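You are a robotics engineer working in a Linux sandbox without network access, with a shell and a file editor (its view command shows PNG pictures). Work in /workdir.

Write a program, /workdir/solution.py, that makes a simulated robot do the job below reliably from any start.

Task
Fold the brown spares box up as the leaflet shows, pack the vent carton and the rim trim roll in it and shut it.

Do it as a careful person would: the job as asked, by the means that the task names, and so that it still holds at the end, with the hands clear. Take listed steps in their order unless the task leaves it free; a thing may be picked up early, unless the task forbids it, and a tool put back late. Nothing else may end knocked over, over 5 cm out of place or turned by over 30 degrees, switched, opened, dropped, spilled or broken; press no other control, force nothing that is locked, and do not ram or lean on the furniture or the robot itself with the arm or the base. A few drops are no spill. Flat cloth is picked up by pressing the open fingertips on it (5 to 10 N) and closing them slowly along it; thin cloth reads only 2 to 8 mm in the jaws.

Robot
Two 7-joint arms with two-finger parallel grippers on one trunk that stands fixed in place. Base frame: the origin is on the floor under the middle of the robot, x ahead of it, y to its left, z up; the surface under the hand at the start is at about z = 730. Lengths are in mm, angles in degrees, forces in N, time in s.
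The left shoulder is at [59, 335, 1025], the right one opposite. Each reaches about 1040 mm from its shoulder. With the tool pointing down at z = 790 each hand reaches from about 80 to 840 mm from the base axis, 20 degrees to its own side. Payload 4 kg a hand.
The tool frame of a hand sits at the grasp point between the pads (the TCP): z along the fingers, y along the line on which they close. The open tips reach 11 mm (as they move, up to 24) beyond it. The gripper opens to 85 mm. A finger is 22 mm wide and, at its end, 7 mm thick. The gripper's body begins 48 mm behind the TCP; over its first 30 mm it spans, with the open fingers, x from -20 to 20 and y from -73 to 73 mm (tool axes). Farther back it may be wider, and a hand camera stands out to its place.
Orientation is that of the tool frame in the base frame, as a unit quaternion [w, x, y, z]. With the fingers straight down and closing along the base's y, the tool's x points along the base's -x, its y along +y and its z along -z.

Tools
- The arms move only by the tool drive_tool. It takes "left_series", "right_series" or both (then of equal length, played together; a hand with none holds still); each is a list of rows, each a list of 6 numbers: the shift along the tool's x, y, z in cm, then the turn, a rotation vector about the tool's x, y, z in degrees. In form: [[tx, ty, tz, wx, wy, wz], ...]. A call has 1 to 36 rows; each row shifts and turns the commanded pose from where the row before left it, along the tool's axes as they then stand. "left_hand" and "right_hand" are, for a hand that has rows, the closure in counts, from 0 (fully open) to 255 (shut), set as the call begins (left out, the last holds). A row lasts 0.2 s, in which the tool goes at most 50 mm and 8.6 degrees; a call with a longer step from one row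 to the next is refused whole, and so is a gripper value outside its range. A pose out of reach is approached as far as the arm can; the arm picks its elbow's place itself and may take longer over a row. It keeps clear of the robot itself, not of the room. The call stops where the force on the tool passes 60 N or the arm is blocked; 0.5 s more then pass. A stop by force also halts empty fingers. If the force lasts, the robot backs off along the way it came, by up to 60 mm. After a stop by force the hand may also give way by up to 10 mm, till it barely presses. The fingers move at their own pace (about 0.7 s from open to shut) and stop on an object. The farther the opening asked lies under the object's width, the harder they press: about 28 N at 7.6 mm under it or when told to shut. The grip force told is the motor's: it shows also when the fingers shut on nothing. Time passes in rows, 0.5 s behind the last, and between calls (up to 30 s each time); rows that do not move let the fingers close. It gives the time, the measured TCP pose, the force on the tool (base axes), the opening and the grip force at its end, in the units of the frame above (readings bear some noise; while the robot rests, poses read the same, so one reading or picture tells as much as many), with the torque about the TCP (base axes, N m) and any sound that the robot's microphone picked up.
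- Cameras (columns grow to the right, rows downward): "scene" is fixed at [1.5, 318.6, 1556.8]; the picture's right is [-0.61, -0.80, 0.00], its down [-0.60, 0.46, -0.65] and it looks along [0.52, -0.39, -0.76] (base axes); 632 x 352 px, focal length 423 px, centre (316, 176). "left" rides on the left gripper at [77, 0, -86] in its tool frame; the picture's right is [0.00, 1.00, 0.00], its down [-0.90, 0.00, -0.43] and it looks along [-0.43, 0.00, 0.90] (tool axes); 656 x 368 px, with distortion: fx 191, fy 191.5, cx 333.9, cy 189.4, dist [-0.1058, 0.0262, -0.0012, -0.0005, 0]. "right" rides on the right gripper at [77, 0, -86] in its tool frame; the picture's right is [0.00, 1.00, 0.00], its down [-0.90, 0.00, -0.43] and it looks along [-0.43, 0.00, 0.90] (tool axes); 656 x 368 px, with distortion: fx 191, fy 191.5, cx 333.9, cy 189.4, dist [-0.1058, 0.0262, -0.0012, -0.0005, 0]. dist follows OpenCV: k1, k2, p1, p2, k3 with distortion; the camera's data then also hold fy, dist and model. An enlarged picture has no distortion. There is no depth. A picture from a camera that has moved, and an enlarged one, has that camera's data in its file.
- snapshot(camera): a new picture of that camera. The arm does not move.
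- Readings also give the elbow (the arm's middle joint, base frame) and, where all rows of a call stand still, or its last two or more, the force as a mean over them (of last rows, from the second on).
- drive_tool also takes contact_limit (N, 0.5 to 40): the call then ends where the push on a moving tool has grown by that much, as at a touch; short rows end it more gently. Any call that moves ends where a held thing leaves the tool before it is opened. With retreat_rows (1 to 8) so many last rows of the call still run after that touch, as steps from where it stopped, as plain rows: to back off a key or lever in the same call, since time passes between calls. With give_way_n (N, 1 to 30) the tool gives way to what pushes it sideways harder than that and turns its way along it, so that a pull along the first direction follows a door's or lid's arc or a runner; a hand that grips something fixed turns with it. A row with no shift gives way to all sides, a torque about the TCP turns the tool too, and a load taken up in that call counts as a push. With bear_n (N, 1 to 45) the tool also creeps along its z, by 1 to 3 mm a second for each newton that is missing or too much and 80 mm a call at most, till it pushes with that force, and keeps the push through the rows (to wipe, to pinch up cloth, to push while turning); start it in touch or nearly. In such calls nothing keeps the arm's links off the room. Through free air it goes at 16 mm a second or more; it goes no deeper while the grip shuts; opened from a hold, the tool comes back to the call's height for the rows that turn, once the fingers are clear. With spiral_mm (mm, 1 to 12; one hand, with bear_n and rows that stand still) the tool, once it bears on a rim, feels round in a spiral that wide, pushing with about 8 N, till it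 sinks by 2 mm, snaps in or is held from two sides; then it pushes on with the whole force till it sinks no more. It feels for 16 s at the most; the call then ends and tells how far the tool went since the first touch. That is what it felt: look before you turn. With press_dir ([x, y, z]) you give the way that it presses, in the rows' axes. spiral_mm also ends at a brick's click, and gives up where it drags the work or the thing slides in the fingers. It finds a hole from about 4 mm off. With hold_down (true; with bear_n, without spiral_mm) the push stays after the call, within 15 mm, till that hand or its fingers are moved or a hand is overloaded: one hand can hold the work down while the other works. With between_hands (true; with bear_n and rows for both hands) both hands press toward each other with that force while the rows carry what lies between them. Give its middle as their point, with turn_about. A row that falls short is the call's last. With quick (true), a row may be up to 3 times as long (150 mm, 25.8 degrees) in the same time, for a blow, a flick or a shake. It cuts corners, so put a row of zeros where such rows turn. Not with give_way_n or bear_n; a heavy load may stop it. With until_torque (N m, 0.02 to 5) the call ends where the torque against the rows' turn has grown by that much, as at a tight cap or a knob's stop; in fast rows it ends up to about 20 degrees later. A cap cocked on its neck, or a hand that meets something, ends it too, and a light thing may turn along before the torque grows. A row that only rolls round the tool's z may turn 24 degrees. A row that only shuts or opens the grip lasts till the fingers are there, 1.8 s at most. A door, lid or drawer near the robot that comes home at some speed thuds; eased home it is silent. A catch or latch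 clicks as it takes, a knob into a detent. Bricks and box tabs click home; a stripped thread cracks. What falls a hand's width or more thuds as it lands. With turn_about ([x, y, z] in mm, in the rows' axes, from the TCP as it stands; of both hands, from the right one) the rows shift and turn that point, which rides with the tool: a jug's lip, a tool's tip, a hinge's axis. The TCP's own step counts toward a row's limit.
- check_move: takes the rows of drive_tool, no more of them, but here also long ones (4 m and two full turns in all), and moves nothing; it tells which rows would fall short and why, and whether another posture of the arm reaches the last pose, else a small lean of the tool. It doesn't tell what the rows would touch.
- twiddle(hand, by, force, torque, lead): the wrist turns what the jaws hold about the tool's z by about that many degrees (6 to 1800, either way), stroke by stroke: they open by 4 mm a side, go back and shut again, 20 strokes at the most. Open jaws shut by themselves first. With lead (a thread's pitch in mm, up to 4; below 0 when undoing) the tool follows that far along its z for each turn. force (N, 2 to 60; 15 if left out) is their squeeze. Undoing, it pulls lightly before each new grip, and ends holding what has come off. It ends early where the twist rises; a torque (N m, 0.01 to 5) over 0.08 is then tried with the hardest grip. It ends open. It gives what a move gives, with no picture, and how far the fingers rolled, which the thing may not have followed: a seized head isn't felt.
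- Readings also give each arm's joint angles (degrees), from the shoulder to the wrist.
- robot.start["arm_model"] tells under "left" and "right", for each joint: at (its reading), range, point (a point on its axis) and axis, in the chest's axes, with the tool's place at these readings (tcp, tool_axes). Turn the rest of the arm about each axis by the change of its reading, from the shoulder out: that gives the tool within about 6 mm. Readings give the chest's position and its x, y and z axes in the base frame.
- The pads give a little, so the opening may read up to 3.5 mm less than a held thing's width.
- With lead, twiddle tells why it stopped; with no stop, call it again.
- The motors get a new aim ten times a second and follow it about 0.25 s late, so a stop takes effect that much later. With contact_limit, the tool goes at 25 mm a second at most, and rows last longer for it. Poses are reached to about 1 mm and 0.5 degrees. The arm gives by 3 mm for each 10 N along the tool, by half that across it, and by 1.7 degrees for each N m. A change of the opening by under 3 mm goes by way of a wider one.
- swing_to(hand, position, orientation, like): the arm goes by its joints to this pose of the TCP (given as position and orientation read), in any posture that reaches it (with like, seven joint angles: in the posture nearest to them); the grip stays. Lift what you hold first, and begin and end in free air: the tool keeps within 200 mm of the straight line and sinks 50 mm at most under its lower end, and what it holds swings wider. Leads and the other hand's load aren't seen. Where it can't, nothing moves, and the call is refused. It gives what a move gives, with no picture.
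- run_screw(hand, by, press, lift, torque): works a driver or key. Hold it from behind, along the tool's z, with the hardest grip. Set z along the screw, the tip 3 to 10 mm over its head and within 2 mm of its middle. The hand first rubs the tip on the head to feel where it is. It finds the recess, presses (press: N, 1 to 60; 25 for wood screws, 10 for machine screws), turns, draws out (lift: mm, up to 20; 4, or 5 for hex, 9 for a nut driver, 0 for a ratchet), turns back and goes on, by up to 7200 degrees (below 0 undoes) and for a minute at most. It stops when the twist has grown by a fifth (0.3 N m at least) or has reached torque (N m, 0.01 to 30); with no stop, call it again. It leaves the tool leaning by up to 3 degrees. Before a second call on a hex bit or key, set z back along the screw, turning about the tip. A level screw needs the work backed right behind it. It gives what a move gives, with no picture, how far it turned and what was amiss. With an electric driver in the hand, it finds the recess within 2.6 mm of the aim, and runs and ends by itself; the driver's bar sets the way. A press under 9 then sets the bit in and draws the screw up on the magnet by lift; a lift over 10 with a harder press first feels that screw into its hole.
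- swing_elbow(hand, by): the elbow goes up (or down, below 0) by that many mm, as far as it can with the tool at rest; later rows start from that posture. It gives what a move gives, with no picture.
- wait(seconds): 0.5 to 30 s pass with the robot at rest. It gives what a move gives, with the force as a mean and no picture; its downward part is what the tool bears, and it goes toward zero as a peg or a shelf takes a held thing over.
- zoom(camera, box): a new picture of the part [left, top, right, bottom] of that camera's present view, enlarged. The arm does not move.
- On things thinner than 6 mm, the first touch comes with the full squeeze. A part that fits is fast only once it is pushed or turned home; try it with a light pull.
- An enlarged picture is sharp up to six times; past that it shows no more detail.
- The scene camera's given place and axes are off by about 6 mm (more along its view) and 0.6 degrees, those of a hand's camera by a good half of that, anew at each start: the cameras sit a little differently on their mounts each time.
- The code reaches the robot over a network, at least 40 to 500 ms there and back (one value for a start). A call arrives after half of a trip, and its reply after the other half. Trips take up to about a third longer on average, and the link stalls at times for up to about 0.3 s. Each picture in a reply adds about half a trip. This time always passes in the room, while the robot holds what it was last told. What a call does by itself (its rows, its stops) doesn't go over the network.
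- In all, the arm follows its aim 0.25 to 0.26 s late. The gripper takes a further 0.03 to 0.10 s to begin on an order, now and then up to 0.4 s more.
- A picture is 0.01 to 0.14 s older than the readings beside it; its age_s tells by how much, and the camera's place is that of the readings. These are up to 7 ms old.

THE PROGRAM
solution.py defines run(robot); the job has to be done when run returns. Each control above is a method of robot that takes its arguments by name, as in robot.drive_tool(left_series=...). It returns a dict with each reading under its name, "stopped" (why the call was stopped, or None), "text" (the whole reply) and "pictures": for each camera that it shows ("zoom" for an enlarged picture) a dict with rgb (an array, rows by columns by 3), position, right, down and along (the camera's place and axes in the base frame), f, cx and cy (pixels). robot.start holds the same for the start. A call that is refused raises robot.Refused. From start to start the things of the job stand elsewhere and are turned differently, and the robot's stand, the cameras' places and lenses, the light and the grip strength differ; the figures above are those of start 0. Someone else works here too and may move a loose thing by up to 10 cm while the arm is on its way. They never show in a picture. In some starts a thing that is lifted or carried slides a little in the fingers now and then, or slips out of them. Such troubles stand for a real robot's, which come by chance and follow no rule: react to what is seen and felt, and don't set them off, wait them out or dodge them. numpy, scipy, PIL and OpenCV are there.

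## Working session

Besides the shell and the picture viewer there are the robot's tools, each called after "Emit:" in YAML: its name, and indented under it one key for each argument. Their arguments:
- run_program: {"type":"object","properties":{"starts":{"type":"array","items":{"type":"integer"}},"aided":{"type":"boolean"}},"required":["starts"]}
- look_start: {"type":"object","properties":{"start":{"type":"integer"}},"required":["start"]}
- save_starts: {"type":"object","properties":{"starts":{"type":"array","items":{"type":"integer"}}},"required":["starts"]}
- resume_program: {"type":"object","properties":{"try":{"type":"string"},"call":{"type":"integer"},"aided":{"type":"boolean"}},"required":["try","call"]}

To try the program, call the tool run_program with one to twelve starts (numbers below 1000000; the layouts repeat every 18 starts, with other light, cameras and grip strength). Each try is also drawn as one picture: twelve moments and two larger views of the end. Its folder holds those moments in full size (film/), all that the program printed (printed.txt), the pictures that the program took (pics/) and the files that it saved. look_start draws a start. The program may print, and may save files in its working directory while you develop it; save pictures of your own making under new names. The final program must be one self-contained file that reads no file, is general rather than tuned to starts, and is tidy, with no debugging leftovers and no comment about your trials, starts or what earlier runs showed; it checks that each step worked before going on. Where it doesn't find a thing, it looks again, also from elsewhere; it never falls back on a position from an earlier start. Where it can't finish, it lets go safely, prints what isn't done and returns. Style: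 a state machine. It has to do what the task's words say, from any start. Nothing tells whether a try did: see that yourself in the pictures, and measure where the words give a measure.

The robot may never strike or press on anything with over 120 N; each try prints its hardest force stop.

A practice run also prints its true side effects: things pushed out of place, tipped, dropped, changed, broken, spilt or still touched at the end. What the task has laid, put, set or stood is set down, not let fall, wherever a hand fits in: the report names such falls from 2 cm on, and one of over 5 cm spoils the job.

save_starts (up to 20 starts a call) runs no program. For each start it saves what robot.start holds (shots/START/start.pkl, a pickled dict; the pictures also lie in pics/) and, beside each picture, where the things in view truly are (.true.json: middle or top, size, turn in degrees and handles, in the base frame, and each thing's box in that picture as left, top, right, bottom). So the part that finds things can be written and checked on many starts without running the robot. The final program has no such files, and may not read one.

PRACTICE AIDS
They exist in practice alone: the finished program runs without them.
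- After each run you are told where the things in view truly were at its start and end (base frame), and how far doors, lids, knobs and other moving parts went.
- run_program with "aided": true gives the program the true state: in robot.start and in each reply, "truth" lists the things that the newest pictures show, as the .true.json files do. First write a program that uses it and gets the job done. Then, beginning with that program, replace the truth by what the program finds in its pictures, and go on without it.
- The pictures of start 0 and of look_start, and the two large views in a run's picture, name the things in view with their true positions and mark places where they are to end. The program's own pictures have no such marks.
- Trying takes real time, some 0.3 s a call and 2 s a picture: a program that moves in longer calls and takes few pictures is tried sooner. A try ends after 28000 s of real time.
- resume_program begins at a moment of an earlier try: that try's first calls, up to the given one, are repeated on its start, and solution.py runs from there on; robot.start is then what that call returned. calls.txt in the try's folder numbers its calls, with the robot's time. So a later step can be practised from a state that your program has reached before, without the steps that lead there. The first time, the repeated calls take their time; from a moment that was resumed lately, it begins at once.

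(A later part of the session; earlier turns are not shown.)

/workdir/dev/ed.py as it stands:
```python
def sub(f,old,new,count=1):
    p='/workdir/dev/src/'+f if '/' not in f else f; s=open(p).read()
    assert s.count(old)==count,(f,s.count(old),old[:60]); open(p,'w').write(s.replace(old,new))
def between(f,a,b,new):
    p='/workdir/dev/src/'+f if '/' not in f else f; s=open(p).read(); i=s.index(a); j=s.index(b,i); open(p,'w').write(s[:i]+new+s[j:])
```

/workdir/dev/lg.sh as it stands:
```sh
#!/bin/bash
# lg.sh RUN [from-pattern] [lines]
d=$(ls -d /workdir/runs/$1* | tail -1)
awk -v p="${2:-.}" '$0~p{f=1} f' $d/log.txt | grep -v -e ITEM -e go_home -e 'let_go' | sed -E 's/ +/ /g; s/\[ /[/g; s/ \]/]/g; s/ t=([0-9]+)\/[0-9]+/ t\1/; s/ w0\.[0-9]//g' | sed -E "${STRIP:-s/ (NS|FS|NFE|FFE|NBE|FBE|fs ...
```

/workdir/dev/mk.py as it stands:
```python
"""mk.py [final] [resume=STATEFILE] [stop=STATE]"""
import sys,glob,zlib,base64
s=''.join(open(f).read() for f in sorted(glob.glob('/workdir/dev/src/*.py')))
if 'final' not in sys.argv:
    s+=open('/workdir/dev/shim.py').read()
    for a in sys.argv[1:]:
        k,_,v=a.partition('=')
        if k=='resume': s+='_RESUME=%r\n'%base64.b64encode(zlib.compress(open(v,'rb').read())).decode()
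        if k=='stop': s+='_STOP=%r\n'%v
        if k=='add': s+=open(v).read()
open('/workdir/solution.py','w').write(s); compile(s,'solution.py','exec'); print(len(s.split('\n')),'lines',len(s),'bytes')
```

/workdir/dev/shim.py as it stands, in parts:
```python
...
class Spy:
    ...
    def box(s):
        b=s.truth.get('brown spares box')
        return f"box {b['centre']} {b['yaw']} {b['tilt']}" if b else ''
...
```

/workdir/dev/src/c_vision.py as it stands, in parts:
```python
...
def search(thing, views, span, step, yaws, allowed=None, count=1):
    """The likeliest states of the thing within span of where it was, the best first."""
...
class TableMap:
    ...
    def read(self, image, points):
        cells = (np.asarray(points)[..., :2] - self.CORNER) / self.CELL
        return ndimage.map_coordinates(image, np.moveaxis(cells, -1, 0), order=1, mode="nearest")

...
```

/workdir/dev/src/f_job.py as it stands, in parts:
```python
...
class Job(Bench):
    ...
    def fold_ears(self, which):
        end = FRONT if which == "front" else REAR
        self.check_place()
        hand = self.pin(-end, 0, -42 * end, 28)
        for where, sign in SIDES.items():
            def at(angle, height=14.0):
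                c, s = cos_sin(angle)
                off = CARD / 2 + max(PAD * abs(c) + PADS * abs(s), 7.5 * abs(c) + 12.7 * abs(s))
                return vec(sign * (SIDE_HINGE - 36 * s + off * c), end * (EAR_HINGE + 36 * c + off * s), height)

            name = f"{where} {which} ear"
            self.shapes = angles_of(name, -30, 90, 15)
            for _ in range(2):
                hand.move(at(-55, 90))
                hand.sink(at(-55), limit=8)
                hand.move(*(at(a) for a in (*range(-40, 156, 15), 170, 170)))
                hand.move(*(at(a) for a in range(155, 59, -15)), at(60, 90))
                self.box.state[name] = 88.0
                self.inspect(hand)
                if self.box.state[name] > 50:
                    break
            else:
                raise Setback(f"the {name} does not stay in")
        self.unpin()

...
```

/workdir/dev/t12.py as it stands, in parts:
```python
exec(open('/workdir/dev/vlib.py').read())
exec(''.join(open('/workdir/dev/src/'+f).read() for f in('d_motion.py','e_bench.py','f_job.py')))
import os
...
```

```bash
cd /workdir; STRIP='s/xxx//' W=200 dev/lg.sh 053_start26 '== .* fold the front ears' 22 | cut -c1-200 | sed -n '7,22p'; echo; for d in runs/05[23]*; do grep -h 'fold_ears' $d/log.txt | sed -E 's/ +/ /g; s/\[ /[/g' | python3 -c "
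import sys,re
L=list(sys.stdin); F=[]
for l in L:
    m=re.search(r'F\[([^\]]*)\]',l); f=[float(x) for x in m.group(1).split()]; F.append(round(sum(x*x for x in f)**.5))
print('$d',len(L)//4,F[2::4])"; done; ls runs/053_start26/pics | sed -n '1,200p' | tr '\n' ' ' | sed 's/[0-9a-z_]*\.json //g'
```

```text
 [132] t233 fold_ears l [136.5 85.3 88.3] e[1.2 -0.3 -1.7] F[-0.7 -0.5 0.2] NS=82 FS=82 NFE=-13? FFE=-13 NBE=85 FBE=86
 [133] t237 fold_ears l [134.7 86.1 12.9] e[-0.5 0.5 -1.1] F[-0.2 -0.8 0.8] NS=82 FS=82 NFE=-13? FFE=-13 NBE=85 FBE=86
 [134] t240 fold_ears l [81.8 58.3 13.4] e[4.8 13.2 -0.6] F[1.5 22.1 5.8] NS=82 FS=92 NFE=-13 FFE=94 NBE=85 FBE=86
 [135] t244 fold_ears l [74.7 110.3 87.4] e[1.2 -0. -2.6] F[-0.2 0.5 -0.5] NS=82 FS=88 NFE=-13 FFE=51 NBE=85 FBE=86
 [136] t246 inspect l [20.7 186.2 210.5] e[0.6 -2.2 0.5] F[0.6 -0. -0.7] NS=82 FS=88 NFE=-13 FFE=51 NBE=85 FBE=86
 [137] t246 LOOK q=0.90 est (435.9,-207.5,729.8) -10.4 fs=88 ffe=47 fbe=88 ns=82 nbe=88 | box [436.0, -207.0, 731.0] 170.0 0 NS=82 FS=88 NFE=-13 FFE=51 NBE=85 FBE=86
 [138] t249 fold_ears l [136.6 86.9 88.9] e[1.4 1.3 -1.4] F[0.8 1.3 -0.2] NS=82 FS=88 NFE=-13 FFE=51 NBE=85 FBE=86
 [139] t253 fold_ears l [136.3 86. 13.3] e[1. 0.4 -0.8] F[0.4 -0.1 0.4] NS=82 FS=88 NFE=-13 FFE=51 NBE=85 FBE=86
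 [140] t257 fold_ears l [77.1 45.1 13.6] e[0.2 0. -0.4] F[-0.1 0.4 -0.9] NS=82 FS=82 NFE=-13 FFE=168 NBE=85 FBE=86
 [141] t260 fold_ears l [71.3 107.5 87.9] e[-2.2 -2.8 -2.1] F[0.5 1. 0.4] NS=82 FS=81 NFE=-13 FFE=87 NBE=85 FBE=86
 [142] t262 inspect l [21.1 187.3 209.7] e[1. -1.1 -0.3] F[0.1 -0.2 0.5] NS=82 FS=81 NFE=-13 FFE=87 NBE=85 FBE=86
 [143] t262 LOOK q=0.92 est (436.1,-205.9,729.8) -10.4 fs=82 ffe=90 fbe=88 ns=82 nbe=88 | box [436.0, -206.0, 731.0] 170.0 0 NS=82 FS=81 NFE=-13 FFE=87 NBE=85 FBE=86
 [144] t265 fold_ears l [-132.7 82.5 88.3] e[2.6 -3.1 -1.7] F[-0.4 0.4 0.5] NS=82 FS=81 NFE=-13 FFE=87 NBE=85 FBE=86
 [145] t268 fold_ears l [-134. 84.8 12.8] e[1.3 -0.7 -1.2] F[-0.3 -0.1 -0.1] NS=82 FS=81 NFE=-13 FFE=87 NBE=85 FBE=86
 [146] t272 fold_ears l [-76.6 42.9 11.] e[0.4 -2.2 -3.] F[0.8 -0.3 0.1] NS=84 FS=81 NFE=168 FFE=87 NBE=85 FBE=86
 [147] t275 fold_ears l [-75.4 110.6 88.5] e[-1.9 0.3 -1.5] F[0.1 0.8 -0.4] NS=83 FS=81 NFE=86 FFE=87 NBE=85 FBE=86

runs/052_start18 4 [1, 1, 0, 1]
runs/052_start20 4 [1, 1, 1, 1]
runs/052_start21 4 [1, 1, 1, 1]
runs/052_start23 4 [2, 1, 2, 1]
runs/052_start24 4 [1, 1, 1, 1]
runs/052_start35 0 []
runs/053_start26 5 [1, 1, 23, 1, 1]
runs/053_start27 4 [2, 3, 1, 1]
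runs/053_start31 4 [2, 1, 0, 1]
runs/053_start32 4 [1, 1, 1, 0]
runs/053_start38 4 [1, 1, 0, 0]
runs/053_start39 4 [1, 0, 1, 1]
runs/053_start41 0 []
runs/053_start53 0 []
000_left.png 000_right.png 000_scene.png 004_left.png 005_right.png 010_left.png 011_right.png 018_left.png 020_left.png 021_right.png 024_left.png 025_right.png 027_left.png 028_right.png 036_left.png 037_right.png 046_left.png 048_right.png 053_left.png 054_right.png 057_left.png 058_right.png 060_left.png 061_right.png 067_left.png 068_right.png 072_left.png 073_right.png 078_right.png 094_right.png 100_left.png 101_right.png 106_right.png 121_right.png 127_left.png 128_right.png 132_right.png 140_right.png 147_right.png 152_left.png 153_right.png 158_left.png 165_left.png 172_left.png 179_left.png 184_left.png 185_right.png 194_left.png 195_right.png 198_left.png 200_left.png 219_left.png 220_right.png 228_left.png 229_right.png 232_left.png 234_left.png 253_left.png 254_right.png 262_left.png 263_right.png 267_left.png 269_left.png 287_left.png 288_right.png 296_left.png 297_right.png 301_left.png 303_left.png 321_left.png 322_right.png 330_left.png 331_right.png 335_left.png 337_left.png 
```

```bash
cd /workdir; python3 - <<'E'
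exec(open('/workdir/dev/ed.py').read())
sub('f_job.py','if self.box.state[name] > 50:','if self.box.state[name] > 62:')
E
python3 dev/mk.py
```

```text
1715 lines 86137 bytes
```

Emit:
run_program:
  starts: [41,53,27,42,19,22,25,28,29,30,33,34]
  aided: true

```text
start 41: the program ran to its end; ended at 867 s after 476 calls; force stops 1, the hardest at 60 N; side effects: none; picture: runs/056_start41/film.png
truly, at the start (base frame, mm): brown spares box middle [422.0, -215.0, 731.0], turned -165.0 degrees; vent carton middle [407.0, 72.0, 744.0], turned 81.0 degrees; brown spares box inside top [422.0, -217.0, 733.0], turned -165.0 degrees; rim trim roll middle [270.0, 51.0, 740.0], turned 158.0 degrees; brown spares box lid middle [472.0, -412.0, 731.0], turned to 0.0 degrees (shut 90.0, open 0.0); brown spares box left front ear middle [510.0, -82.0, 731.0], turned to -0.0 degrees (shut 90.0, open 0.0); spares box leaflet middle [687.0, -128.0, 863.0], turned -83.0 degrees; brown spares box back wall middle [448.0, -316.0, 731.0], turned to -0.0 degrees (shut 90.0, open 0.0); brown spares box left lid wing middle [579.0, -387.0, 731.0], turned to 0.0 degrees (shut 90.0, open 0.0); brown spares box lid flap middle [496.0, -503.0, 731.0], turned to 0.0 degrees (shut 90.0, open 0.0); brown spares box left back ear middle [563.0, -286.0, 731.0], turned to 0.0 degrees (shut 90.0, open 0.0); brown spares box right lid wing middle [367.0, -442.0, 731.0], turned to 0.0 degrees (shut 90.0, open 0.0); brown spares box inner wall middle [383.0, -64.0, 731.0], turned to 0.0 degrees (shut 90.0, open 0.0); brown spares box wall top middle [389.0, -89.0, 731.0], turned to -0.0 degrees (shut 90.0, open 0.0); brown spares box right back ear middle [332.0, -345.0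, 731.0], turned to 0.0 degrees (shut 90.0, open 0.0); brown spares box front wall middle [395.0, -114.0, 731.0], turned to -0.0 degrees (shut 90.0, open 0.0)
truly, at the end (base frame, mm): brown spares box middle [369.0, 61.0, 731.0], turned -178.0 degrees; vent carton middle [604.0, 149.0, 744.0], turned 5.0 degrees; brown spares box inside top [369.0, 59.0, 733.0], turned -178.0 degrees; rim trim roll middle [590.0, 223.0, 740.0], turned 158.0 degrees; brown spares box lid flap middle [378.0, -167.0, 882.0], turned to 49.4 degrees (shut 90.0, open 0.0); brown spares box left side middle [466.0, 64.0, 754.0], turned to 89.8 degrees (shut 90.0, open 0.0); brown spares box left front ear middle [435.0, 142.0, 754.0], turned to 89.6 degrees (shut 90.0, open 0.0); brown spares box lid middle [376.0, -111.0, 813.0], turned to 0.1 degrees (shut 90.0, open 0.0); brown spares box right lid wing middle [286.0, -105.0, 827.0], turned to 99.3 degrees (shut 90.0, open 0.0); brown spares box left lid wing middle [465.0, -99.0, 827.0], turned to 98.9 degrees (shut 90.0, open 0.0); brown spares box wall top middle [367.0, 139.0, 776.0], turned to 94.7 degrees (shut 90.0, open 0.0); brown spares box left back ear middle [443.0, -16.0, 754.0], turned to 87.3 degrees (shut 90.0, open 0.0); brown spares box front wall middle [366.0, 143.0, 754.0], turned to 89.4 degrees (shut 90.0, open 0.0); brown spares box inner wall middle [367.0, 136.0, 754.0], turned to 84.4 degrees (shut 90.0, open 0.0); spares box leaflet middle [687.0, -129.0, 863.0], turned -83.0 degrees; brown spares box back wall middle [373.0, -37.0, 747.0], turned to 41.9 degrees (shut 90.0, open 0.0)
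truly, parts that move: brown spares box lid turns from 90 (shut) to 0 (open) degrees: 0 at the start, -1.1 to 8 on the way, 0.1 at the end; brown spares box left front ear turns from 90 (shut) to 0 (open) degrees: -0 at the start, -27.9 to 166 on the way, 89.6 at the end; brown spares box back wall turns from 90 (shut) to 0 (open) degrees: -0 at the start, -2.2 to 90.5 on the way, 41.9 at the end; brown spares box left lid wing turns from 90 (shut) to 0 (open) degrees: 0 at the start, 0 to 171.5 on the way, 98.9 at the end; brown spares box lid flap turns from 90 (shut) to 0 (open) degrees: 0 at the start, 0 to 98.9 on the way, 49.4 at the end; brown spares box left back ear turns from 90 (shut) to 0 (open) degrees: 0 at the start, -27.9 to 167.8 on the way, 87.3 at the end; brown spares box right lid wing turns from 90 (shut) to 0 (open) degrees: 0 at the start, 0 to 172 on the way, 99.3 at the end; brown spares box inner wall turns from 90 (shut) to 0 (open) degrees: 0 at the start, 0 to 108.5 on the way, 84.4 at the end
fold the far side: the things are not where the work needs them
arrange: stopped in row 18 (right hand): the force on the tool passed its limit at 60 N (the readings are from after the stop); the commanded pose is now the measured one
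fold the far side: the things are not where the work needs them
pack the vent carton: the vent carton is not between the fingers
pack the vent carton: the vent carton is not between the fingers
pack the vent carton: the vent carton is not between the fingers
pack the vent carton: the vent carton is not between the fingers
pack the vent carton: the vent carton is not between the fingers
Not done: pack the vent carton, pack the rim trim roll, shut the lid

start 53: the program ran to its end; ended at 726 s after 421 calls; force stops 0; side effects: none; picture: runs/056_start53/film.png
truly, at the start (base frame, mm): brown spares box middle [553.0, -139.0, 731.0], turned -32.0 degrees; vent carton middle [411.0, 188.0, 744.0], turned 5.0 degrees; brown spares box inside top [554.0, -138.0, 733.0], turned -32.0 degrees; rim trim roll middle [419.0, 35.0, 740.0], turned -87.0 degrees; brown spares box left lid wing middle [568.0, 93.0, 731.0], turned to 0.0 degrees (shut 90.0, open 0.0); brown spares box right front ear middle [599.0, -293.0, 731.0], turned to -0.0 degrees (shut 90.0, open 0.0); brown spares box left back ear middle [506.0, 11.0, 731.0], turned to 0.0 degrees (shut 90.0, open 0.0); brown spares box inner wall middle [472.0, -272.0, 731.0], turned to 0.0 degrees (shut 90.0, open 0.0); brown spares box wall top middle [485.0, -250.0, 731.0], turned to -0.0 degrees (shut 90.0, open 0.0); brown spares box front wall middle [499.0, -228.0, 731.0], turned to -0.0 degrees (shut 90.0, open 0.0); brown spares box lid flap middle [709.0, 114.0, 731.0], turned to 0.0 degrees (shut 90.0, open 0.0); brown spares box lid middle [660.0, 34.0, 731.0], turned to 0.0 degrees (shut 90.0, open 0.0); brown spares box right side middle [655.0, -202.0, 731.0], turned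 to 0.0 degrees (shut 90.0, open 0.0); brown spares box back wall middle [608.0, -51.0, 731.0], turned to -0.0 degrees (shut 90.0, open 0.0); brown spares box left side middle [452.0, -77.0, 731.0], turned to 0.0 degrees (shut 90.0, open 0.0); brown spares box left front ear middle [396.0, -168.0, 731.0], turned to -0.0 degrees (shut 90.0, open 0.0)
truly, at the end (base frame, mm): brown spares box inside top [431.0, -109.0, 733.0], turned 0.0 degrees; brown spares box wall top middle [431.0, -189.0, 776.0], turned to 94.4 degrees (shut 90.0, open 0.0); brown spares box front wall middle [431.0, -192.0, 754.0], turned to 89.4 degrees (shut 90.0, open 0.0); brown spares box inner wall middle [431.0, -185.0, 754.0], turned to 84.7 degrees (shut 90.0, open 0.0); brown spares box lid flap middle [431.0, -181.0, 755.0], turned to 85.6 degrees (shut 90.0, open 0.0); brown spares box back wall middle [431.0, -28.0, 754.0], turned to 87.3 degrees (shut 90.0, open 0.0); brown spares box lid middle [431.0, -103.0, 775.0], turned to 94.0 degrees (shut 90.0, open 0.0); brown spares box right side middle [528.0, -111.0, 754.0], turned to 89.8 degrees (shut 90.0, open 0.0); brown spares box left lid wing middle [341.0, -106.0, 758.0], turned to 96.9 degrees (shut 90.0, open 0.0); brown spares box left side middle [334.0, -110.0, 754.0], turned to 89.7 degrees (shut 90.0, open 0.0); spares box leaflet middle [870.0, -244.0, 863.0], turned -90.0 degrees
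truly, parts that move: brown spares box left lid wing turns from 90 (shut) to 0 (open) degrees: 0 at the start, 0 to 171.1 on the way, 96.9 at the end; brown spares box right front ear turns from 90 (shut) to 0 (open) degrees: -0 at the start, -30.6 to 164.8 on the way, 89.6 at the end; brown spares box left back ear turns from 90 (shut) to 0 (open) degrees: 0 at the start, -23.6 to 167.4 on the way, 89.4 at the end; brown spares box inner wall turns from 90 (shut) to 0 (open) degrees: 0 at the start, 0 to 110.2 on the way, 84.7 at the end; brown spares box wall top turns from 90 (shut) to 0 (open) degrees: -0 at the start, -0 to 98.4 on the way, 94.4 at the end; brown spares box front wall turns from 90 (shut) to 0 (open) degrees: -0 at the start, -0.1 to 91.2 on the way, 89.4 at the end; brown spares box lid flap turns from 90 (shut) to 0 (open) degrees: 0 at the start, 0 to 105.6 on the way, 85.6 at the end; brown spares box lid turns from 90 (shut) to 0 (open) degrees: 0 at the start, -1.5 to 94 on the way, 94 at the end
fold the far side: the things are not where the work needs them
shut the lid: the box is hard to reach
The box is packed and shut.

start 27: the program ran to its end; ended at 683 s after 412 calls; force stops 0; side effects: none; picture: runs/056_start27/film.png
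truly, at the start (base frame, mm): brown spares box middle [417.0, -218.0, 731.0], turned 0.0 degrees; vent carton middle [295.0, 208.0, 744.0], turned -58.0 degrees; brown spares box inside top [417.0, -216.0, 733.0], turned 0.0 degrees; rim trim roll middle [468.0, 262.0, 740.0], turned 7.0 degrees; brown spares box right side middle [536.0, -217.0, 731.0], turned to 0.0 degrees (shut 90.0, open 0.0); brown spares box lid flap middle [415.0, 80.0, 731.0], turned to 0.0 degrees (shut 90.0, open 0.0); brown spares box right back ear middle [535.0, -114.0, 731.0], turned to 0.0 degrees (shut 90.0, open 0.0); brown spares box right front ear middle [536.0, -324.0, 731.0], turned to -0.0 degrees (shut 90.0, open 0.0); brown spares box back wall middle [416.0, -114.0, 731.0], turned to -0.0 degrees (shut 90.0, open 0.0); brown spares box front wall middle [417.0, -322.0, 731.0], turned to -0.0 degrees (shut 90.0, open 0.0); brown spares box right lid wing middle [525.0, -11.0, 731.0], turned to 0.0 degrees (shut 90.0, open 0.0); brown spares box wall top middle [418.0, -348.0, 731.0], turned to -0.0 degrees (shut 90.0, open 0.0); brown spares box lid middle [416.0, -15.0, 731.0], turned to 0.0 degrees (shut 90.0, open 0.0); brown spares box inner wall middle [418.0, -374.0, 731.0], turned to 0.0 degrees (shut 90.0, open 0.0); brown spares box left side middle [298.0, -219.0, 731.0], turned to 0.0 degrees (shut 90.0, open 0.0); spares box leaflet middle [750.0, -55.0, 863.0], turned -96.0 degrees
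truly, at the end (base frame, mm): brown spares box inside top [430.0, -108.0, 733.0], turned 0.0 degrees; brown spares box wall top middle [430.0, -189.0, 776.0], turned to 92.3 degrees (shut 90.0, open 0.0); brown spares box front wall middle [430.0, -192.0, 754.0], turned to 89.4 degrees (shut 90.0, open 0.0); brown spares box inner wall middle [430.0, -185.0, 754.0], turned to 86.8 degrees (shut 90.0, open 0.0); brown spares box lid flap middle [430.0, -180.0, 755.0], turned to 85.6 degrees (shut 90.0, open 0.0); brown spares box back wall middle [430.0, -27.0, 754.0], turned to 87.3 degrees (shut 90.0, open 0.0); brown spares box lid middle [430.0, -103.0, 775.0], turned to 94.0 degrees (shut 90.0, open 0.0); brown spares box right side middle [527.0, -110.0, 754.0], turned to 89.7 degrees (shut 90.0, open 0.0); brown spares box left lid wing middle [340.0, -106.0, 758.0], turned to 95.4 degrees (shut 90.0, open 0.0); brown spares box left side middle [333.0, -110.0, 754.0], turned to 89.7 degrees (shut 90.0, open 0.0); spares box leaflet middle [750.0, -55.0, 863.0], turned -96.0 degrees
truly, parts that move: brown spares box right side turns from 90 (shut) to 0 (open) degrees: 0 at the start, 0 to 146.5 on the way, 89.7 at the end; brown spares box lid flap turns from 90 (shut) to 0 (open) degrees: 0 at the start, 0 to 105.8 on the way, 85.6 at the end; brown spares box right back ear turns from 90 (shut) to 0 (open) degrees: 0 at the start, -27.9 to 167.4 on the way, 89.4 at the end; brown spares box right front ear turns from 90 (shut) to 0 (open) degrees: -0 at the start, -27.9 to 164.9 on the way, 89.6 at the end; brown spares box back wall turns from 90 (shut) to 0 (open) degrees: -0 at the start, -2.5 to 90.6 on the way, 87.3 at the end; brown spares box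 front wall turns from 90 (shut) to 0 (open) degrees: -0 at the start, -0.1 to 91.4 on the way, 89.4 at the end; brown spares box right lid wing turns from 90 (shut) to 0 (open) degrees: 0 at the start, 0 to 172 on the way, 96.7 at the end; brown spares box wall top turns from 90 (shut) to 0 (open) degrees: -0 at the start, -0 to 97.6 on the way, 92.3 at the end
fold the far side: the things are not where the work needs them
roll the front wall: the things are not where the work needs them
shut the lid: the box is hard to reach
The box is packed and shut.

start 42: the program ran to its end; ended at 819 s after 611 calls; force stops 0; side effects: none; picture: runs/056_start42/film.png
truly, at the start (base frame, mm): brown spares box middle [477.0, -307.0, 731.0], turned 35.0 degrees; vent carton middle [401.0, 122.0, 744.0], turned 129.0 degrees; brown spares box inside top [476.0, -306.0, 733.0], turned 35.0 degrees; rim trim roll middle [531.0, 2.0, 740.0], turned 153.0 degrees; brown spares box left front ear middle [440.0, -463.0, 731.0], turned to -0.0 degrees (shut 90.0, open 0.0); brown spares box inner wall middle [566.0, -435.0, 731.0], turned to 0.0 degrees (shut 90.0, open 0.0); brown spares box wall top middle [551.0, -414.0, 731.0], turned to -0.0 degrees (shut 90.0, open 0.0); brown spares box front wall middle [536.0, -393.0, 731.0], turned to -0.0 degrees (shut 90.0, open 0.0); brown spares box left side middle [379.0, -375.0, 731.0], turned to 0.0 degrees (shut 90.0, open 0.0); brown spares box right front ear middle [636.0, -327.0, 731.0], turned to -0.0 degrees (shut 90.0, open 0.0); brown spares box right side middle [575.0, -239.0, 731.0], turned to 0.0 degrees (shut 90.0, open 0.0); brown spares box left back ear middle [320.0, -290.0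, 731.0], turned to 0.0 degrees (shut 90.0, open 0.0); brown spares box back wall middle [417.0, -221.0, 731.0], turned to -0.0 degrees (shut 90.0, open 0.0)
truly, at the end (base frame, mm): brown spares box middle [443.0, -120.0, 731.0], turned 9.0 degrees; vent carton middle [659.0, 151.0, 744.0], turned 0.0 degrees; brown spares box inside top [442.0, -118.0, 733.0], turned 9.0 degrees; rim trim roll middle [621.0, 49.0, 740.0], turned 153.0 degrees; brown spares box right back ear middle [503.0, -28.0, 757.0], turned to 84.3 degrees (shut 90.0, open 0.0); brown spares box left front ear middle [385.0, -211.0, 758.0], turned to 85.4 degrees (shut 90.0, open 0.0); brown spares box right front ear middle [526.0, -187.0, 757.0], turned to 86.2 degrees (shut 90.0, open 0.0); brown spares box wall top middle [463.0, -248.0, 732.0], turned to -0.0 degrees (shut 90.0, open 0.0); brown spares box inner wall middle [468.0, -273.0, 732.0], turned to -0.0 degrees (shut 90.0, open 0.0); brown spares box front wall middle [459.0, -223.0, 732.0], turned to 0.1 degrees (shut 90.0, open 0.0); brown spares box lid middle [410.0, 81.0, 732.0], turned to -0.0 degrees (shut 90.0, open 0.0); brown spares box back wall middle [426.0, -17.0, 732.0], turned to 0.0 degrees (shut 90.0, open 0.0); brown spares box left back ear middle [356.0, -53.0, 757.0], turned to 85.7 degrees (shut 90.0, open 0.0); brown spares box right lid wing middle [518.0, 101.0, 732.0], turned to 0.7 degrees (shut 90.0, open 0.0); brown spares box right side middle [541.0, -104.0, 754.0], turned to 83.0 degrees (shut 90.0, open 0.0); brown spares box left side middle [344.0, -136.0, 754.0], turned to 82.0 degrees (shut 90.0, open 0.0)
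truly, parts that move: brown spares box left front ear turns from 90 (shut) to 0 (open) degrees: -0 at the start, -27.9 to 166.2 on the way, 85.4 at the end; brown spares box inner wall turns from 90 (shut) to 0 (open) degrees: 0 at the start, 0 to 0 on the way, -0 at the end; brown spares box wall top turns from 90 (shut) to 0 (open) degrees: -0 at the start, -0 to -0 on the way, -0 at the end; brown spares box front wall turns from 90 (shut) to 0 (open) degrees: -0 at the start, -0 to 0.2 on the way, 0.1 at the end; brown spares box left side turns from 90 (shut) to 0 (open) degrees: 0 at the start, 0 to 146.3 on the way, 82 at the end; brown spares box right front ear turns from 90 (shut) to 0 (open) degrees: -0 at the start, -28 to 168.6 on the way, 86.2 at the end; brown spares box right side turns from 90 (shut) to 0 (open) degrees: 0 at the start, 0 to 146.6 on the way, 83 at the end; brown spares box left back ear turns from 90 (shut) to 0 (open) degrees: 0 at the start, -27.9 to 166.3 on the way, 85.7 at the end
fold the far side: the things are not where the work needs them
roll the front wall: the things are not where the work needs them
arrange: the box does not follow the fingers
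roll the front wall: the things are not where the work needs them
arrange: the box does not follow the fingers
roll the front wall: the things are not where the work needs them
arrange: the box does not follow the fingers
roll the front wall: the things are not where the work needs them
arrange: the box does not follow the fingers
roll the front wall: the things are not where the work needs them
arrange: the box does not follow the fingers
Not done: roll the front wall, fold the far wing, fold the near wing, fold the flap, raise the back wall, pack the vent carton, pack the rim trim roll, shut the lid

start 19: the program ran to its end; ended at 674 s after 355 calls; force stops 0; side effects: none; picture: runs/056_start19/film.png
truly, at the start (base frame, mm): brown spares box middle [492.0, -99.0, 731.0], turned -168.0 degrees; vent carton middle [487.0, 254.0, 744.0], turned -104.0 degrees; brown spares box inside top [492.0, -100.0, 733.0], turned -168.0 degrees; rim trim roll middle [557.0, 155.0, 740.0], turned 30.0 degrees; brown spares box back wall middle [514.0, -201.0, 731.0], turned to -0.0 degrees (shut 90.0, open 0.0); brown spares box lid middle [534.0, -298.0, 731.0], turned to 0.0 degrees (shut 90.0, open 0.0); brown spares box right back ear middle [397.0, -225.0, 731.0], turned to 0.0 degrees (shut 90.0, open 0.0); brown spares box left back ear middle [630.0, -175.0, 731.0], turned to 0.0 degrees (shut 90.0, open 0.0); brown spares box right side middle [376.0, -124.0, 731.0], turned to 0.0 degrees (shut 90.0, open 0.0); brown spares box left side middle [609.0, -74.0, 731.0], turned to 0.0 degrees (shut 90.0, open 0.0); brown spares box right lid wing middle [428.0, -323.0, 731.0], turned to 0.0 degrees (shut 90.0, open 0.0); brown spares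 box left lid wing middle [642.0, -278.0, 731.0], turned to 0.0 degrees (shut 90.0, open 0.0); brown spares box front wall middle [470.0, 3.0, 731.0], turned to -0.0 degrees (shut 90.0, open 0.0); brown spares box lid flap middle [554.0, -390.0, 731.0], turned to 0.0 degrees (shut 90.0, open 0.0); brown spares box wall top middle [465.0, 29.0, 731.0], turned to -0.0 degrees (shut 90.0, open 0.0); brown spares box right front ear middle [354.0, -19.0, 731.0], turned to -0.0 degrees (shut 90.0, open 0.0)
truly, at the end (base frame, mm): brown spares box inside top [485.0, -101.0, 733.0], turned -178.0 degrees; brown spares box wall top middle [483.0, -21.0, 776.0], turned to 94.7 degrees (shut 90.0, open 0.0); brown spares box front wall middle [483.0, -17.0, 754.0], turned to 89.4 degrees (shut 90.0, open 0.0); brown spares box lid flap middle [483.0, -29.0, 756.0], turned to 85.8 degrees (shut 90.0, open 0.0); brown spares box inner wall middle [483.0, -25.0, 754.0], turned to 84.3 degrees (shut 90.0, open 0.0); brown spares box back wall middle [488.0, -182.0, 754.0], turned to 87.3 degrees (shut 90.0, open 0.0); brown spares box lid middle [486.0, -106.0, 775.0], turned to 93.7 degrees (shut 90.0, open 0.0); brown spares box left side middle [582.0, -96.0, 754.0], turned to 89.8 degrees (shut 90.0, open 0.0); brown spares box right lid wing middle [395.0, -107.0, 758.0], turned to 96.4 degrees (shut 90.0, open 0.0); brown spares box right side middle [389.0, -102.0, 754.0], turned to 89.8 degrees (shut 90.0, open 0.0); spares box leaflet middle [849.0, -109.0, 863.0], turned -96.0 degrees
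truly, parts that move: brown spares box back wall turns from 90 (shut) to 0 (open) degrees: -0 at the start, -2.4 to 90.6 on the way, 87.3 at the end; brown spares box lid turns from 90 (shut) to 0 (open) degrees: 0 at the start, -1.5 to 93.7 on the way, 93.7 at the end; brown spares box right back ear turns from 90 (shut) to 0 (open) degrees: 0 at the start, -27.9 to 165.7 on the way, 89.4 at the end; brown spares box left back ear turns from 90 (shut) to 0 (open) degrees: 0 at the start, -27.9 to 167.9 on the way, 89.4 at the end; brown spares box right side turns from 90 (shut) to 0 (open) degrees: 0 at the start, 0 to 146.5 on the way, 89.8 at the end; brown spares box left side turns from 90 (shut) to 0 (open) degrees: 0 at the start, 0 to 146.5 on the way, 89.8 at the end; brown spares box right lid wing turns from 90 (shut) to 0 (open) degrees: 0 at the start, 0 to 172 on the way, 96.4 at the end; brown spares box left lid wing turns from 90 (shut) to 0 (open) degrees: 0 at the start, 0 to 172 on the way, 96.5 at the end
fold the far side: the things are not where the work needs them
The box is packed and shut.

start 22: the program ran to its end; ended at 650 s after 374 calls; force stops 0; side effects: none; picture: runs/056_start22/film.png
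truly, at the start (base frame, mm): brown spares box middle [466.0, -7.0, 731.0], turned 174.0 degrees; vent carton middle [385.0, 251.0, 744.0], turned 99.0 degrees; brown spares box inside top [466.0, -9.0, 733.0], turned 174.0 degrees; rim trim roll middle [594.0, 234.0, 740.0], turned 11.0 degrees; brown spares box back wall middle [456.0, -111.0, 731.0], turned to -0.0 degrees (shut 90.0, open 0.0); brown spares box lid middle [446.0, -210.0, 731.0], turned to 0.0 degrees (shut 90.0, open 0.0); brown spares box right back ear middle [337.0, -98.0, 731.0], turned to 0.0 degrees (shut 90.0, open 0.0); brown spares box left back ear middle [574.0, -123.0, 731.0], turned to 0.0 degrees (shut 90.0, open 0.0); brown spares box right lid wing middle [337.0, -201.0, 731.0], turned to 0.0 degrees (shut 90.0, open 0.0); brown spares box right side middle [348.0, 5.0, 731.0], turned to 0.0 degrees (shut 90.0, open 0.0); brown spares box left lid wing middle [554.0, -224.0, 731.0], turned to 0.0 degrees (shut 90.0, open 0.0); brown spares box left side middle [585.0, -19.0, 731.0], turned to 0.0 degrees (shut 90.0, open 0.0); brown spares box lid flap middle [436.0, -304.0, 731.0], turned to 0.0 degrees (shut 90.0, open 0.0); brown spares box front wall middle [477.0, 96.0, 731.0], turned to -0.0 degrees (shut 90.0, open 0.0); brown spares box wall top middle [479.0, 122.0, 731.0], turned to -0.0 degrees (shut 90.0, open 0.0); brown spares box right front ear middle [359.0, 111.0, 731.0], turned to -0.0 degrees (shut 90.0, open 0.0)
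truly, at the end (base frame, mm): brown spares box inside top [460.0, -7.0, 733.0], turned -179.0 degrees; brown spares box wall top middle [459.0, 73.0, 776.0], turned to 93.6 degrees (shut 90.0, open 0.0); brown spares box front wall middle [459.0, 76.0, 754.0], turned to 89.4 degrees (shut 90.0, open 0.0); brown spares box inner wall middle [459.0, 69.0, 754.0], turned to 85.5 degrees (shut 90.0, open 0.0); brown spares box lid flap middle [459.0, 65.0, 755.0], turned to 85.5 degrees (shut 90.0, open 0.0); brown spares box back wall middle [460.0, -88.0, 754.0], turned to 87.3 degrees (shut 90.0, open 0.0); brown spares box lid middle [460.0, -13.0, 775.0], turned to 94.1 degrees (shut 90.0, open 0.0); brown spares box left side middle [556.0, -5.0, 754.0], turned to 89.7 degrees (shut 90.0, open 0.0); brown spares box right lid wing middle [369.0, -11.0, 757.0], turned to 95.3 degrees (shut 90.0, open 0.0); brown spares box right side middle [363.0, -7.0, 754.0], turned to 89.6 degrees (shut 90.0, open 0.0); spares box leaflet middle [777.0, -168.0, 863.0], turned -94.0 degrees
truly, parts that move: brown spares box back wall turns from 90 (shut) to 0 (open) degrees: -0 at the start, -1.9 to 90.6 on the way, 87.3 at the end; brown spares box lid turns from 90 (shut) to 0 (open) degrees: 0 at the start, -0.8 to 94.1 on the way, 94.1 at the end; brown spares box right back ear turns from 90 (shut) to 0 (open) degrees: 0 at the start, -27.9 to 166.6 on the way, 89.4 at the end; brown spares box left back ear turns from 90 (shut) to 0 (open) degrees: 0 at the start, -27.9 to 165.8 on the way, 89.4 at the end; brown spares box right lid wing turns from 90 (shut) to 0 (open) degrees: 0 at the start, 0 to 170.8 on the way, 95.3 at the end; brown spares box right side turns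 from 90 (shut) to 0 (open) degrees: 0 at the start, 0 to 146.3 on the way, 89.6 at the end; brown spares box left lid wing turns from 90 (shut) to 0 (open) degrees: 0 at the start, 0 to 171.3 on the way, 95.8 at the end; brown spares box left side turns from 90 (shut) to 0 (open) degrees: 0 at the start, 0 to 146.6 on the way, 89.7 at the end
fold the far side: the things are not where the work needs them
pack the vent carton: stopped in row 13 (left hand): the held thing left the tool; the commanded pose is now the measured one
The box is packed and shut.

start 25: the program ran to its end; ended at 647 s after 350 calls; force stops 0; side effects: none; picture: runs/056_start25/film.png
truly, at the start (base frame, mm): brown spares box middle [531.0, -73.0, 731.0], turned -168.0 degrees; vent carton middle [512.0, 183.0, 744.0], turned 72.0 degrees; brown spares box inside top [531.0, -75.0, 733.0], turned -168.0 degrees; rim trim roll middle [609.0, 172.0, 740.0], turned -107.0 degrees; brown spares box back wall middle [552.0, -175.0, 731.0], turned to -0.0 degrees (shut 90.0, open 0.0); brown spares box right back ear middle [436.0, -199.0, 731.0], turned to 0.0 degrees (shut 90.0, open 0.0); brown spares box lid middle [572.0, -272.0, 731.0], turned to 0.0 degrees (shut 90.0, open 0.0); brown spares box right lid wing middle [466.0, -297.0, 731.0], turned to 0.0 degrees (shut 90.0, open 0.0); brown spares box right side middle [414.0, -97.0, 731.0], turned to 0.0 degrees (shut 90.0, open 0.0); brown spares box inner wall middle [500.0, 79.0, 731.0], turned to 0.0 degrees (shut 90.0, open 0.0); brown spares box left back ear middle [669.0, -151.0, 731.0], turned to 0.0 degrees (shut 90.0, open 0.0); brown spares box wall top middle [505.0, 54.0, 731.0],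 turned to -0.0 degrees (shut 90.0, open 0.0); brown spares box left lid wing middle [680.0, -253.0, 731.0], turned to 0.0 degrees (shut 90.0, open 0.0); brown spares box lid flap middle [591.0, -365.0, 731.0], turned to 0.0 degrees (shut 90.0, open 0.0); brown spares box front wall middle [510.0, 29.0, 731.0], turned to -0.0 degrees (shut 90.0, open 0.0); brown spares box left side middle [648.0, -49.0, 731.0], turned to 0.0 degrees (shut 90.0, open 0.0)
truly, at the end (base frame, mm): brown spares box inside top [480.0, -91.0, 733.0], turned -179.0 degrees; brown spares box wall top middle [478.0, -11.0, 776.0], turned to 92.8 degrees (shut 90.0, open 0.0); brown spares box front wall middle [478.0, -8.0, 754.0], turned to 89.4 degrees (shut 90.0, open 0.0); brown spares box inner wall middle [478.0, -15.0, 754.0], turned to 86.3 degrees (shut 90.0, open 0.0); brown spares box lid flap middle [478.0, -20.0, 755.0], turned to 85.6 degrees (shut 90.0, open 0.0); brown spares box back wall middle [482.0, -172.0, 754.0], turned to 87.3 degrees (shut 90.0, open 0.0); brown spares box lid middle [480.0, -97.0, 775.0], turned to 93.9 degrees (shut 90.0, open 0.0); brown spares box left side middle [577.0, -87.0, 754.0], turned to 89.5 degrees (shut 90.0, open 0.0); brown spares box right lid wing middle [390.0, -97.0, 758.0], turned to 96.8 degrees (shut 90.0, open 0.0); brown spares box right side middle [383.0, -92.0, 754.0], turned to 89.5 degrees (shut 90.0, open 0.0); spares box leaflet middle [808.0, -180.0, 863.0], turned -84.0 degrees
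truly, parts that move: brown spares box back wall turns from 90 (shut) to 0 (open) degrees: -0 at the start, -2.3 to 90.6 on the way, 87.3 at the end; brown spares box right back ear turns from 90 (shut) to 0 (open) degrees: 0 at the start, -27.9 to 168.8 on the way, 89.4 at the end; brown spares box lid turns from 90 (shut) to 0 (open) degrees: 0 at the start, -1.2 to 93.9 on the way, 93.9 at the end; brown spares box right lid wing turns from 90 (shut) to 0 (open) degrees: 0 at the start, 0 to 172 on the way, 96.8 at the end; brown spares box right side turns from 90 (shut) to 0 (open) degrees: 0 at the start, 0 to 146.5 on the way, 89.5 at the end; brown spares box inner wall turns from 90 (shut) to 0 (open) degrees: 0 at the start, 0 to 108.9 on the way, 86.3 at the end; brown spares box left back ear turns from 90 (shut) to 0 (open) degrees: 0 at the start, -27.9 to 166.3 on the way, 89.4 at the end; brown spares box wall top turns from 90 (shut) to 0 (open) degrees: -0 at the start, -0 to 97.8 on the way, 92.8 at the end
fold the far side: the things are not where the work needs them
The box is packed and shut.

start 28: the program ran to its end; ended at 648 s after 353 calls; force stops 0; side effects: none; picture: runs/056_start28/film.png
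truly, at the start (base frame, mm): brown spares box middle [561.0, -154.0, 731.0], turned 170.0 degrees; vent carton middle [424.0, 91.0, 744.0], turned -164.0 degrees; brown spares box inside top [560.0, -156.0, 733.0], turned 170.0 degrees; rim trim roll middle [709.0, 74.0, 740.0], turned -76.0 degrees; brown spares box lid middle [525.0, -354.0, 731.0], turned to 0.0 degrees (shut 90.0, open 0.0); brown spares box left lid wing middle [632.0, -376.0, 731.0], turned to 0.0 degrees (shut 90.0, open 0.0); brown spares box lid flap middle [509.0, -447.0, 731.0], turned to 0.0 degrees (shut 90.0, open 0.0); brown spares box back wall middle [542.0, -257.0, 731.0], turned to -0.0 degrees (shut 90.0, open 0.0); brown spares box left back ear middle [660.0, -277.0, 731.0], turned to 0.0 degrees (shut 90.0, open 0.0); brown spares box right lid wing middle [417.0, -338.0, 731.0], turned to 0.0 degrees (shut 90.0, open 0.0); brown spares box right back ear middle [425.0, -235.0, 731.0], turned to 0.0 degrees (shut 90.0, open 0.0); brown spares box left side middle [678.0, -175.0, 731.0], turned to 0.0 degrees (shut 90.0, open 0.0); spares box leaflet middle [839.0, -221.0, 863.0], turned -86.0 degrees; brown spares box right side middle [443.0, -133.0, 731.0], turned to 0.0 degrees (shut 90.0, open 0.0); brown spares box right front ear middle [462.0, -28.0, 731.0], turned to -0.0 degrees (shut 90.0, open 0.0); brown spares box inner wall middle [588.0, -1.0, 731.0], turned to 0.0 degrees (shut 90.0, open 0.0)
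truly, at the end (base frame, mm): brown spares box inside top [494.0, -143.0, 733.0], turned 180.0 degrees; brown spares box wall top middle [495.0, -62.0, 776.0], turned to 93.8 degrees (shut 90.0, open 0.0); brown spares box front wall middle [495.0, -59.0, 754.0], turned to 89.4 degrees (shut 90.0, open 0.0); brown spares box inner wall middle [495.0, -66.0, 754.0], turned to 85.2 degrees (shut 90.0, open 0.0); brown spares box lid flap middle [495.0, -71.0, 755.0], turned to 85.7 degrees (shut 90.0, open 0.0); brown spares box back wall middle [494.0, -224.0, 754.0], turned to 87.3 degrees (shut 90.0, open 0.0); brown spares box lid middle [494.0, -148.0, 775.0], turned to 93.9 degrees (shut 90.0, open 0.0); brown spares box left side middle [591.0, -142.0, 754.0], turned to 89.7 degrees (shut 90.0, open 0.0); brown spares box right lid wing middle [404.0, -145.0, 758.0], turned to 96.8 degrees (shut 90.0, open 0.0); brown spares box right side middle [398.0, -140.0, 754.0], turned to 89.7 degrees (shut 90.0, open 0.0); spares box leaflet middle [839.0, -221.0, 863.0], turned -86.0 degrees
truly, parts that move: brown spares box lid turns from 90 (shut) to 0 (open) degrees: 0 at the start, -1.3 to 93.9 on the way, 93.9 at the end; brown spares box left lid wing turns from 90 (shut) to 0 (open) degrees: 0 at the start, 0 to 171.1 on the way, 96.3 at the end; brown spares box lid flap turns from 90 (shut) to 0 (open) degrees: 0 at the start, 0 to 107.5 on the way, 85.7 at the end; brown spares box back wall turns from 90 (shut) to 0 (open) degrees: -0 at the start, -2.2 to 90.6 on the way, 87.3 at the end; brown spares box left back ear turns from 90 (shut) to 0 (open) degrees: 0 at the start, -27.9 to 166.3 on the way, 89.4 at the end; brown spares box right lid wing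 turns from 90 (shut) to 0 (open) degrees: 0 at the start, 0 to 171.3 on the way, 96.8 at the end; brown spares box right back ear turns from 90 (shut) to 0 (open) degrees: 0 at the start, -27.7 to 167.2 on the way, 89.4 at the end; brown spares box left side turns from 90 (shut) to 0 (open) degrees: 0 at the start, 0 to 146.6 on the way, 89.7 at the end
fold the far side: the things are not where the work needs them
The box is packed and shut.

start 29: the program ran to its end; ended at 657 s after 370 calls; force stops 0; side effects: none; picture: runs/056_start29/film.png
truly, at the start (base frame, mm): brown spares box middle [594.0, -95.0, 731.0], turned 157.0 degrees; vent carton middle [453.0, 147.0, 744.0], turned -36.0 degrees; brown spares box inside top [593.0, -96.0, 733.0], turned 157.0 degrees; rim trim roll middle [727.0, 183.0, 740.0], turned -45.0 degrees; brown spares box right front ear middle [525.0, 50.0, 731.0], turned to -0.0 degrees (shut 90.0, open 0.0); brown spares box right back ear middle [444.0, -144.0, 731.0], turned to 0.0 degrees (shut 90.0, open 0.0); brown spares box right side middle [484.0, -48.0, 731.0], turned to 0.0 degrees (shut 90.0, open 0.0); brown spares box inner wall middle [654.0, 49.0, 731.0], turned to 0.0 degrees (shut 90.0, open 0.0); brown spares box right lid wing middle [413.0, -242.0, 731.0], turned to 0.0 degrees (shut 90.0, open 0.0); brown spares box back wall middle [553.0, -191.0, 731.0], turned to -0.0 degrees (shut 90.0, open 0.0); brown spares box wall top middle [644.0, 26.0, 731.0], turned to -0.0 degrees (shut 90.0, open 0.0); brown spares box front wall middle [634.0, 2.0, 731.0], turned to -0.0 degrees (shut 90.0, open 0.0); brown spares box lid middle [515.0, -282.0, 731.0], turned to 0.0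 degrees (shut 90.0, open 0.0); brown spares box left back ear middle [663.0, -236.0, 731.0], turned to 0.0 degrees (shut 90.0, open 0.0); brown spares box lid flap middle [478.0, -369.0, 731.0], turned to 0.0 degrees (shut 90.0, open 0.0); brown spares box left side middle [704.0, -141.0, 731.0], turned to 0.0 degrees (shut 90.0, open 0.0)
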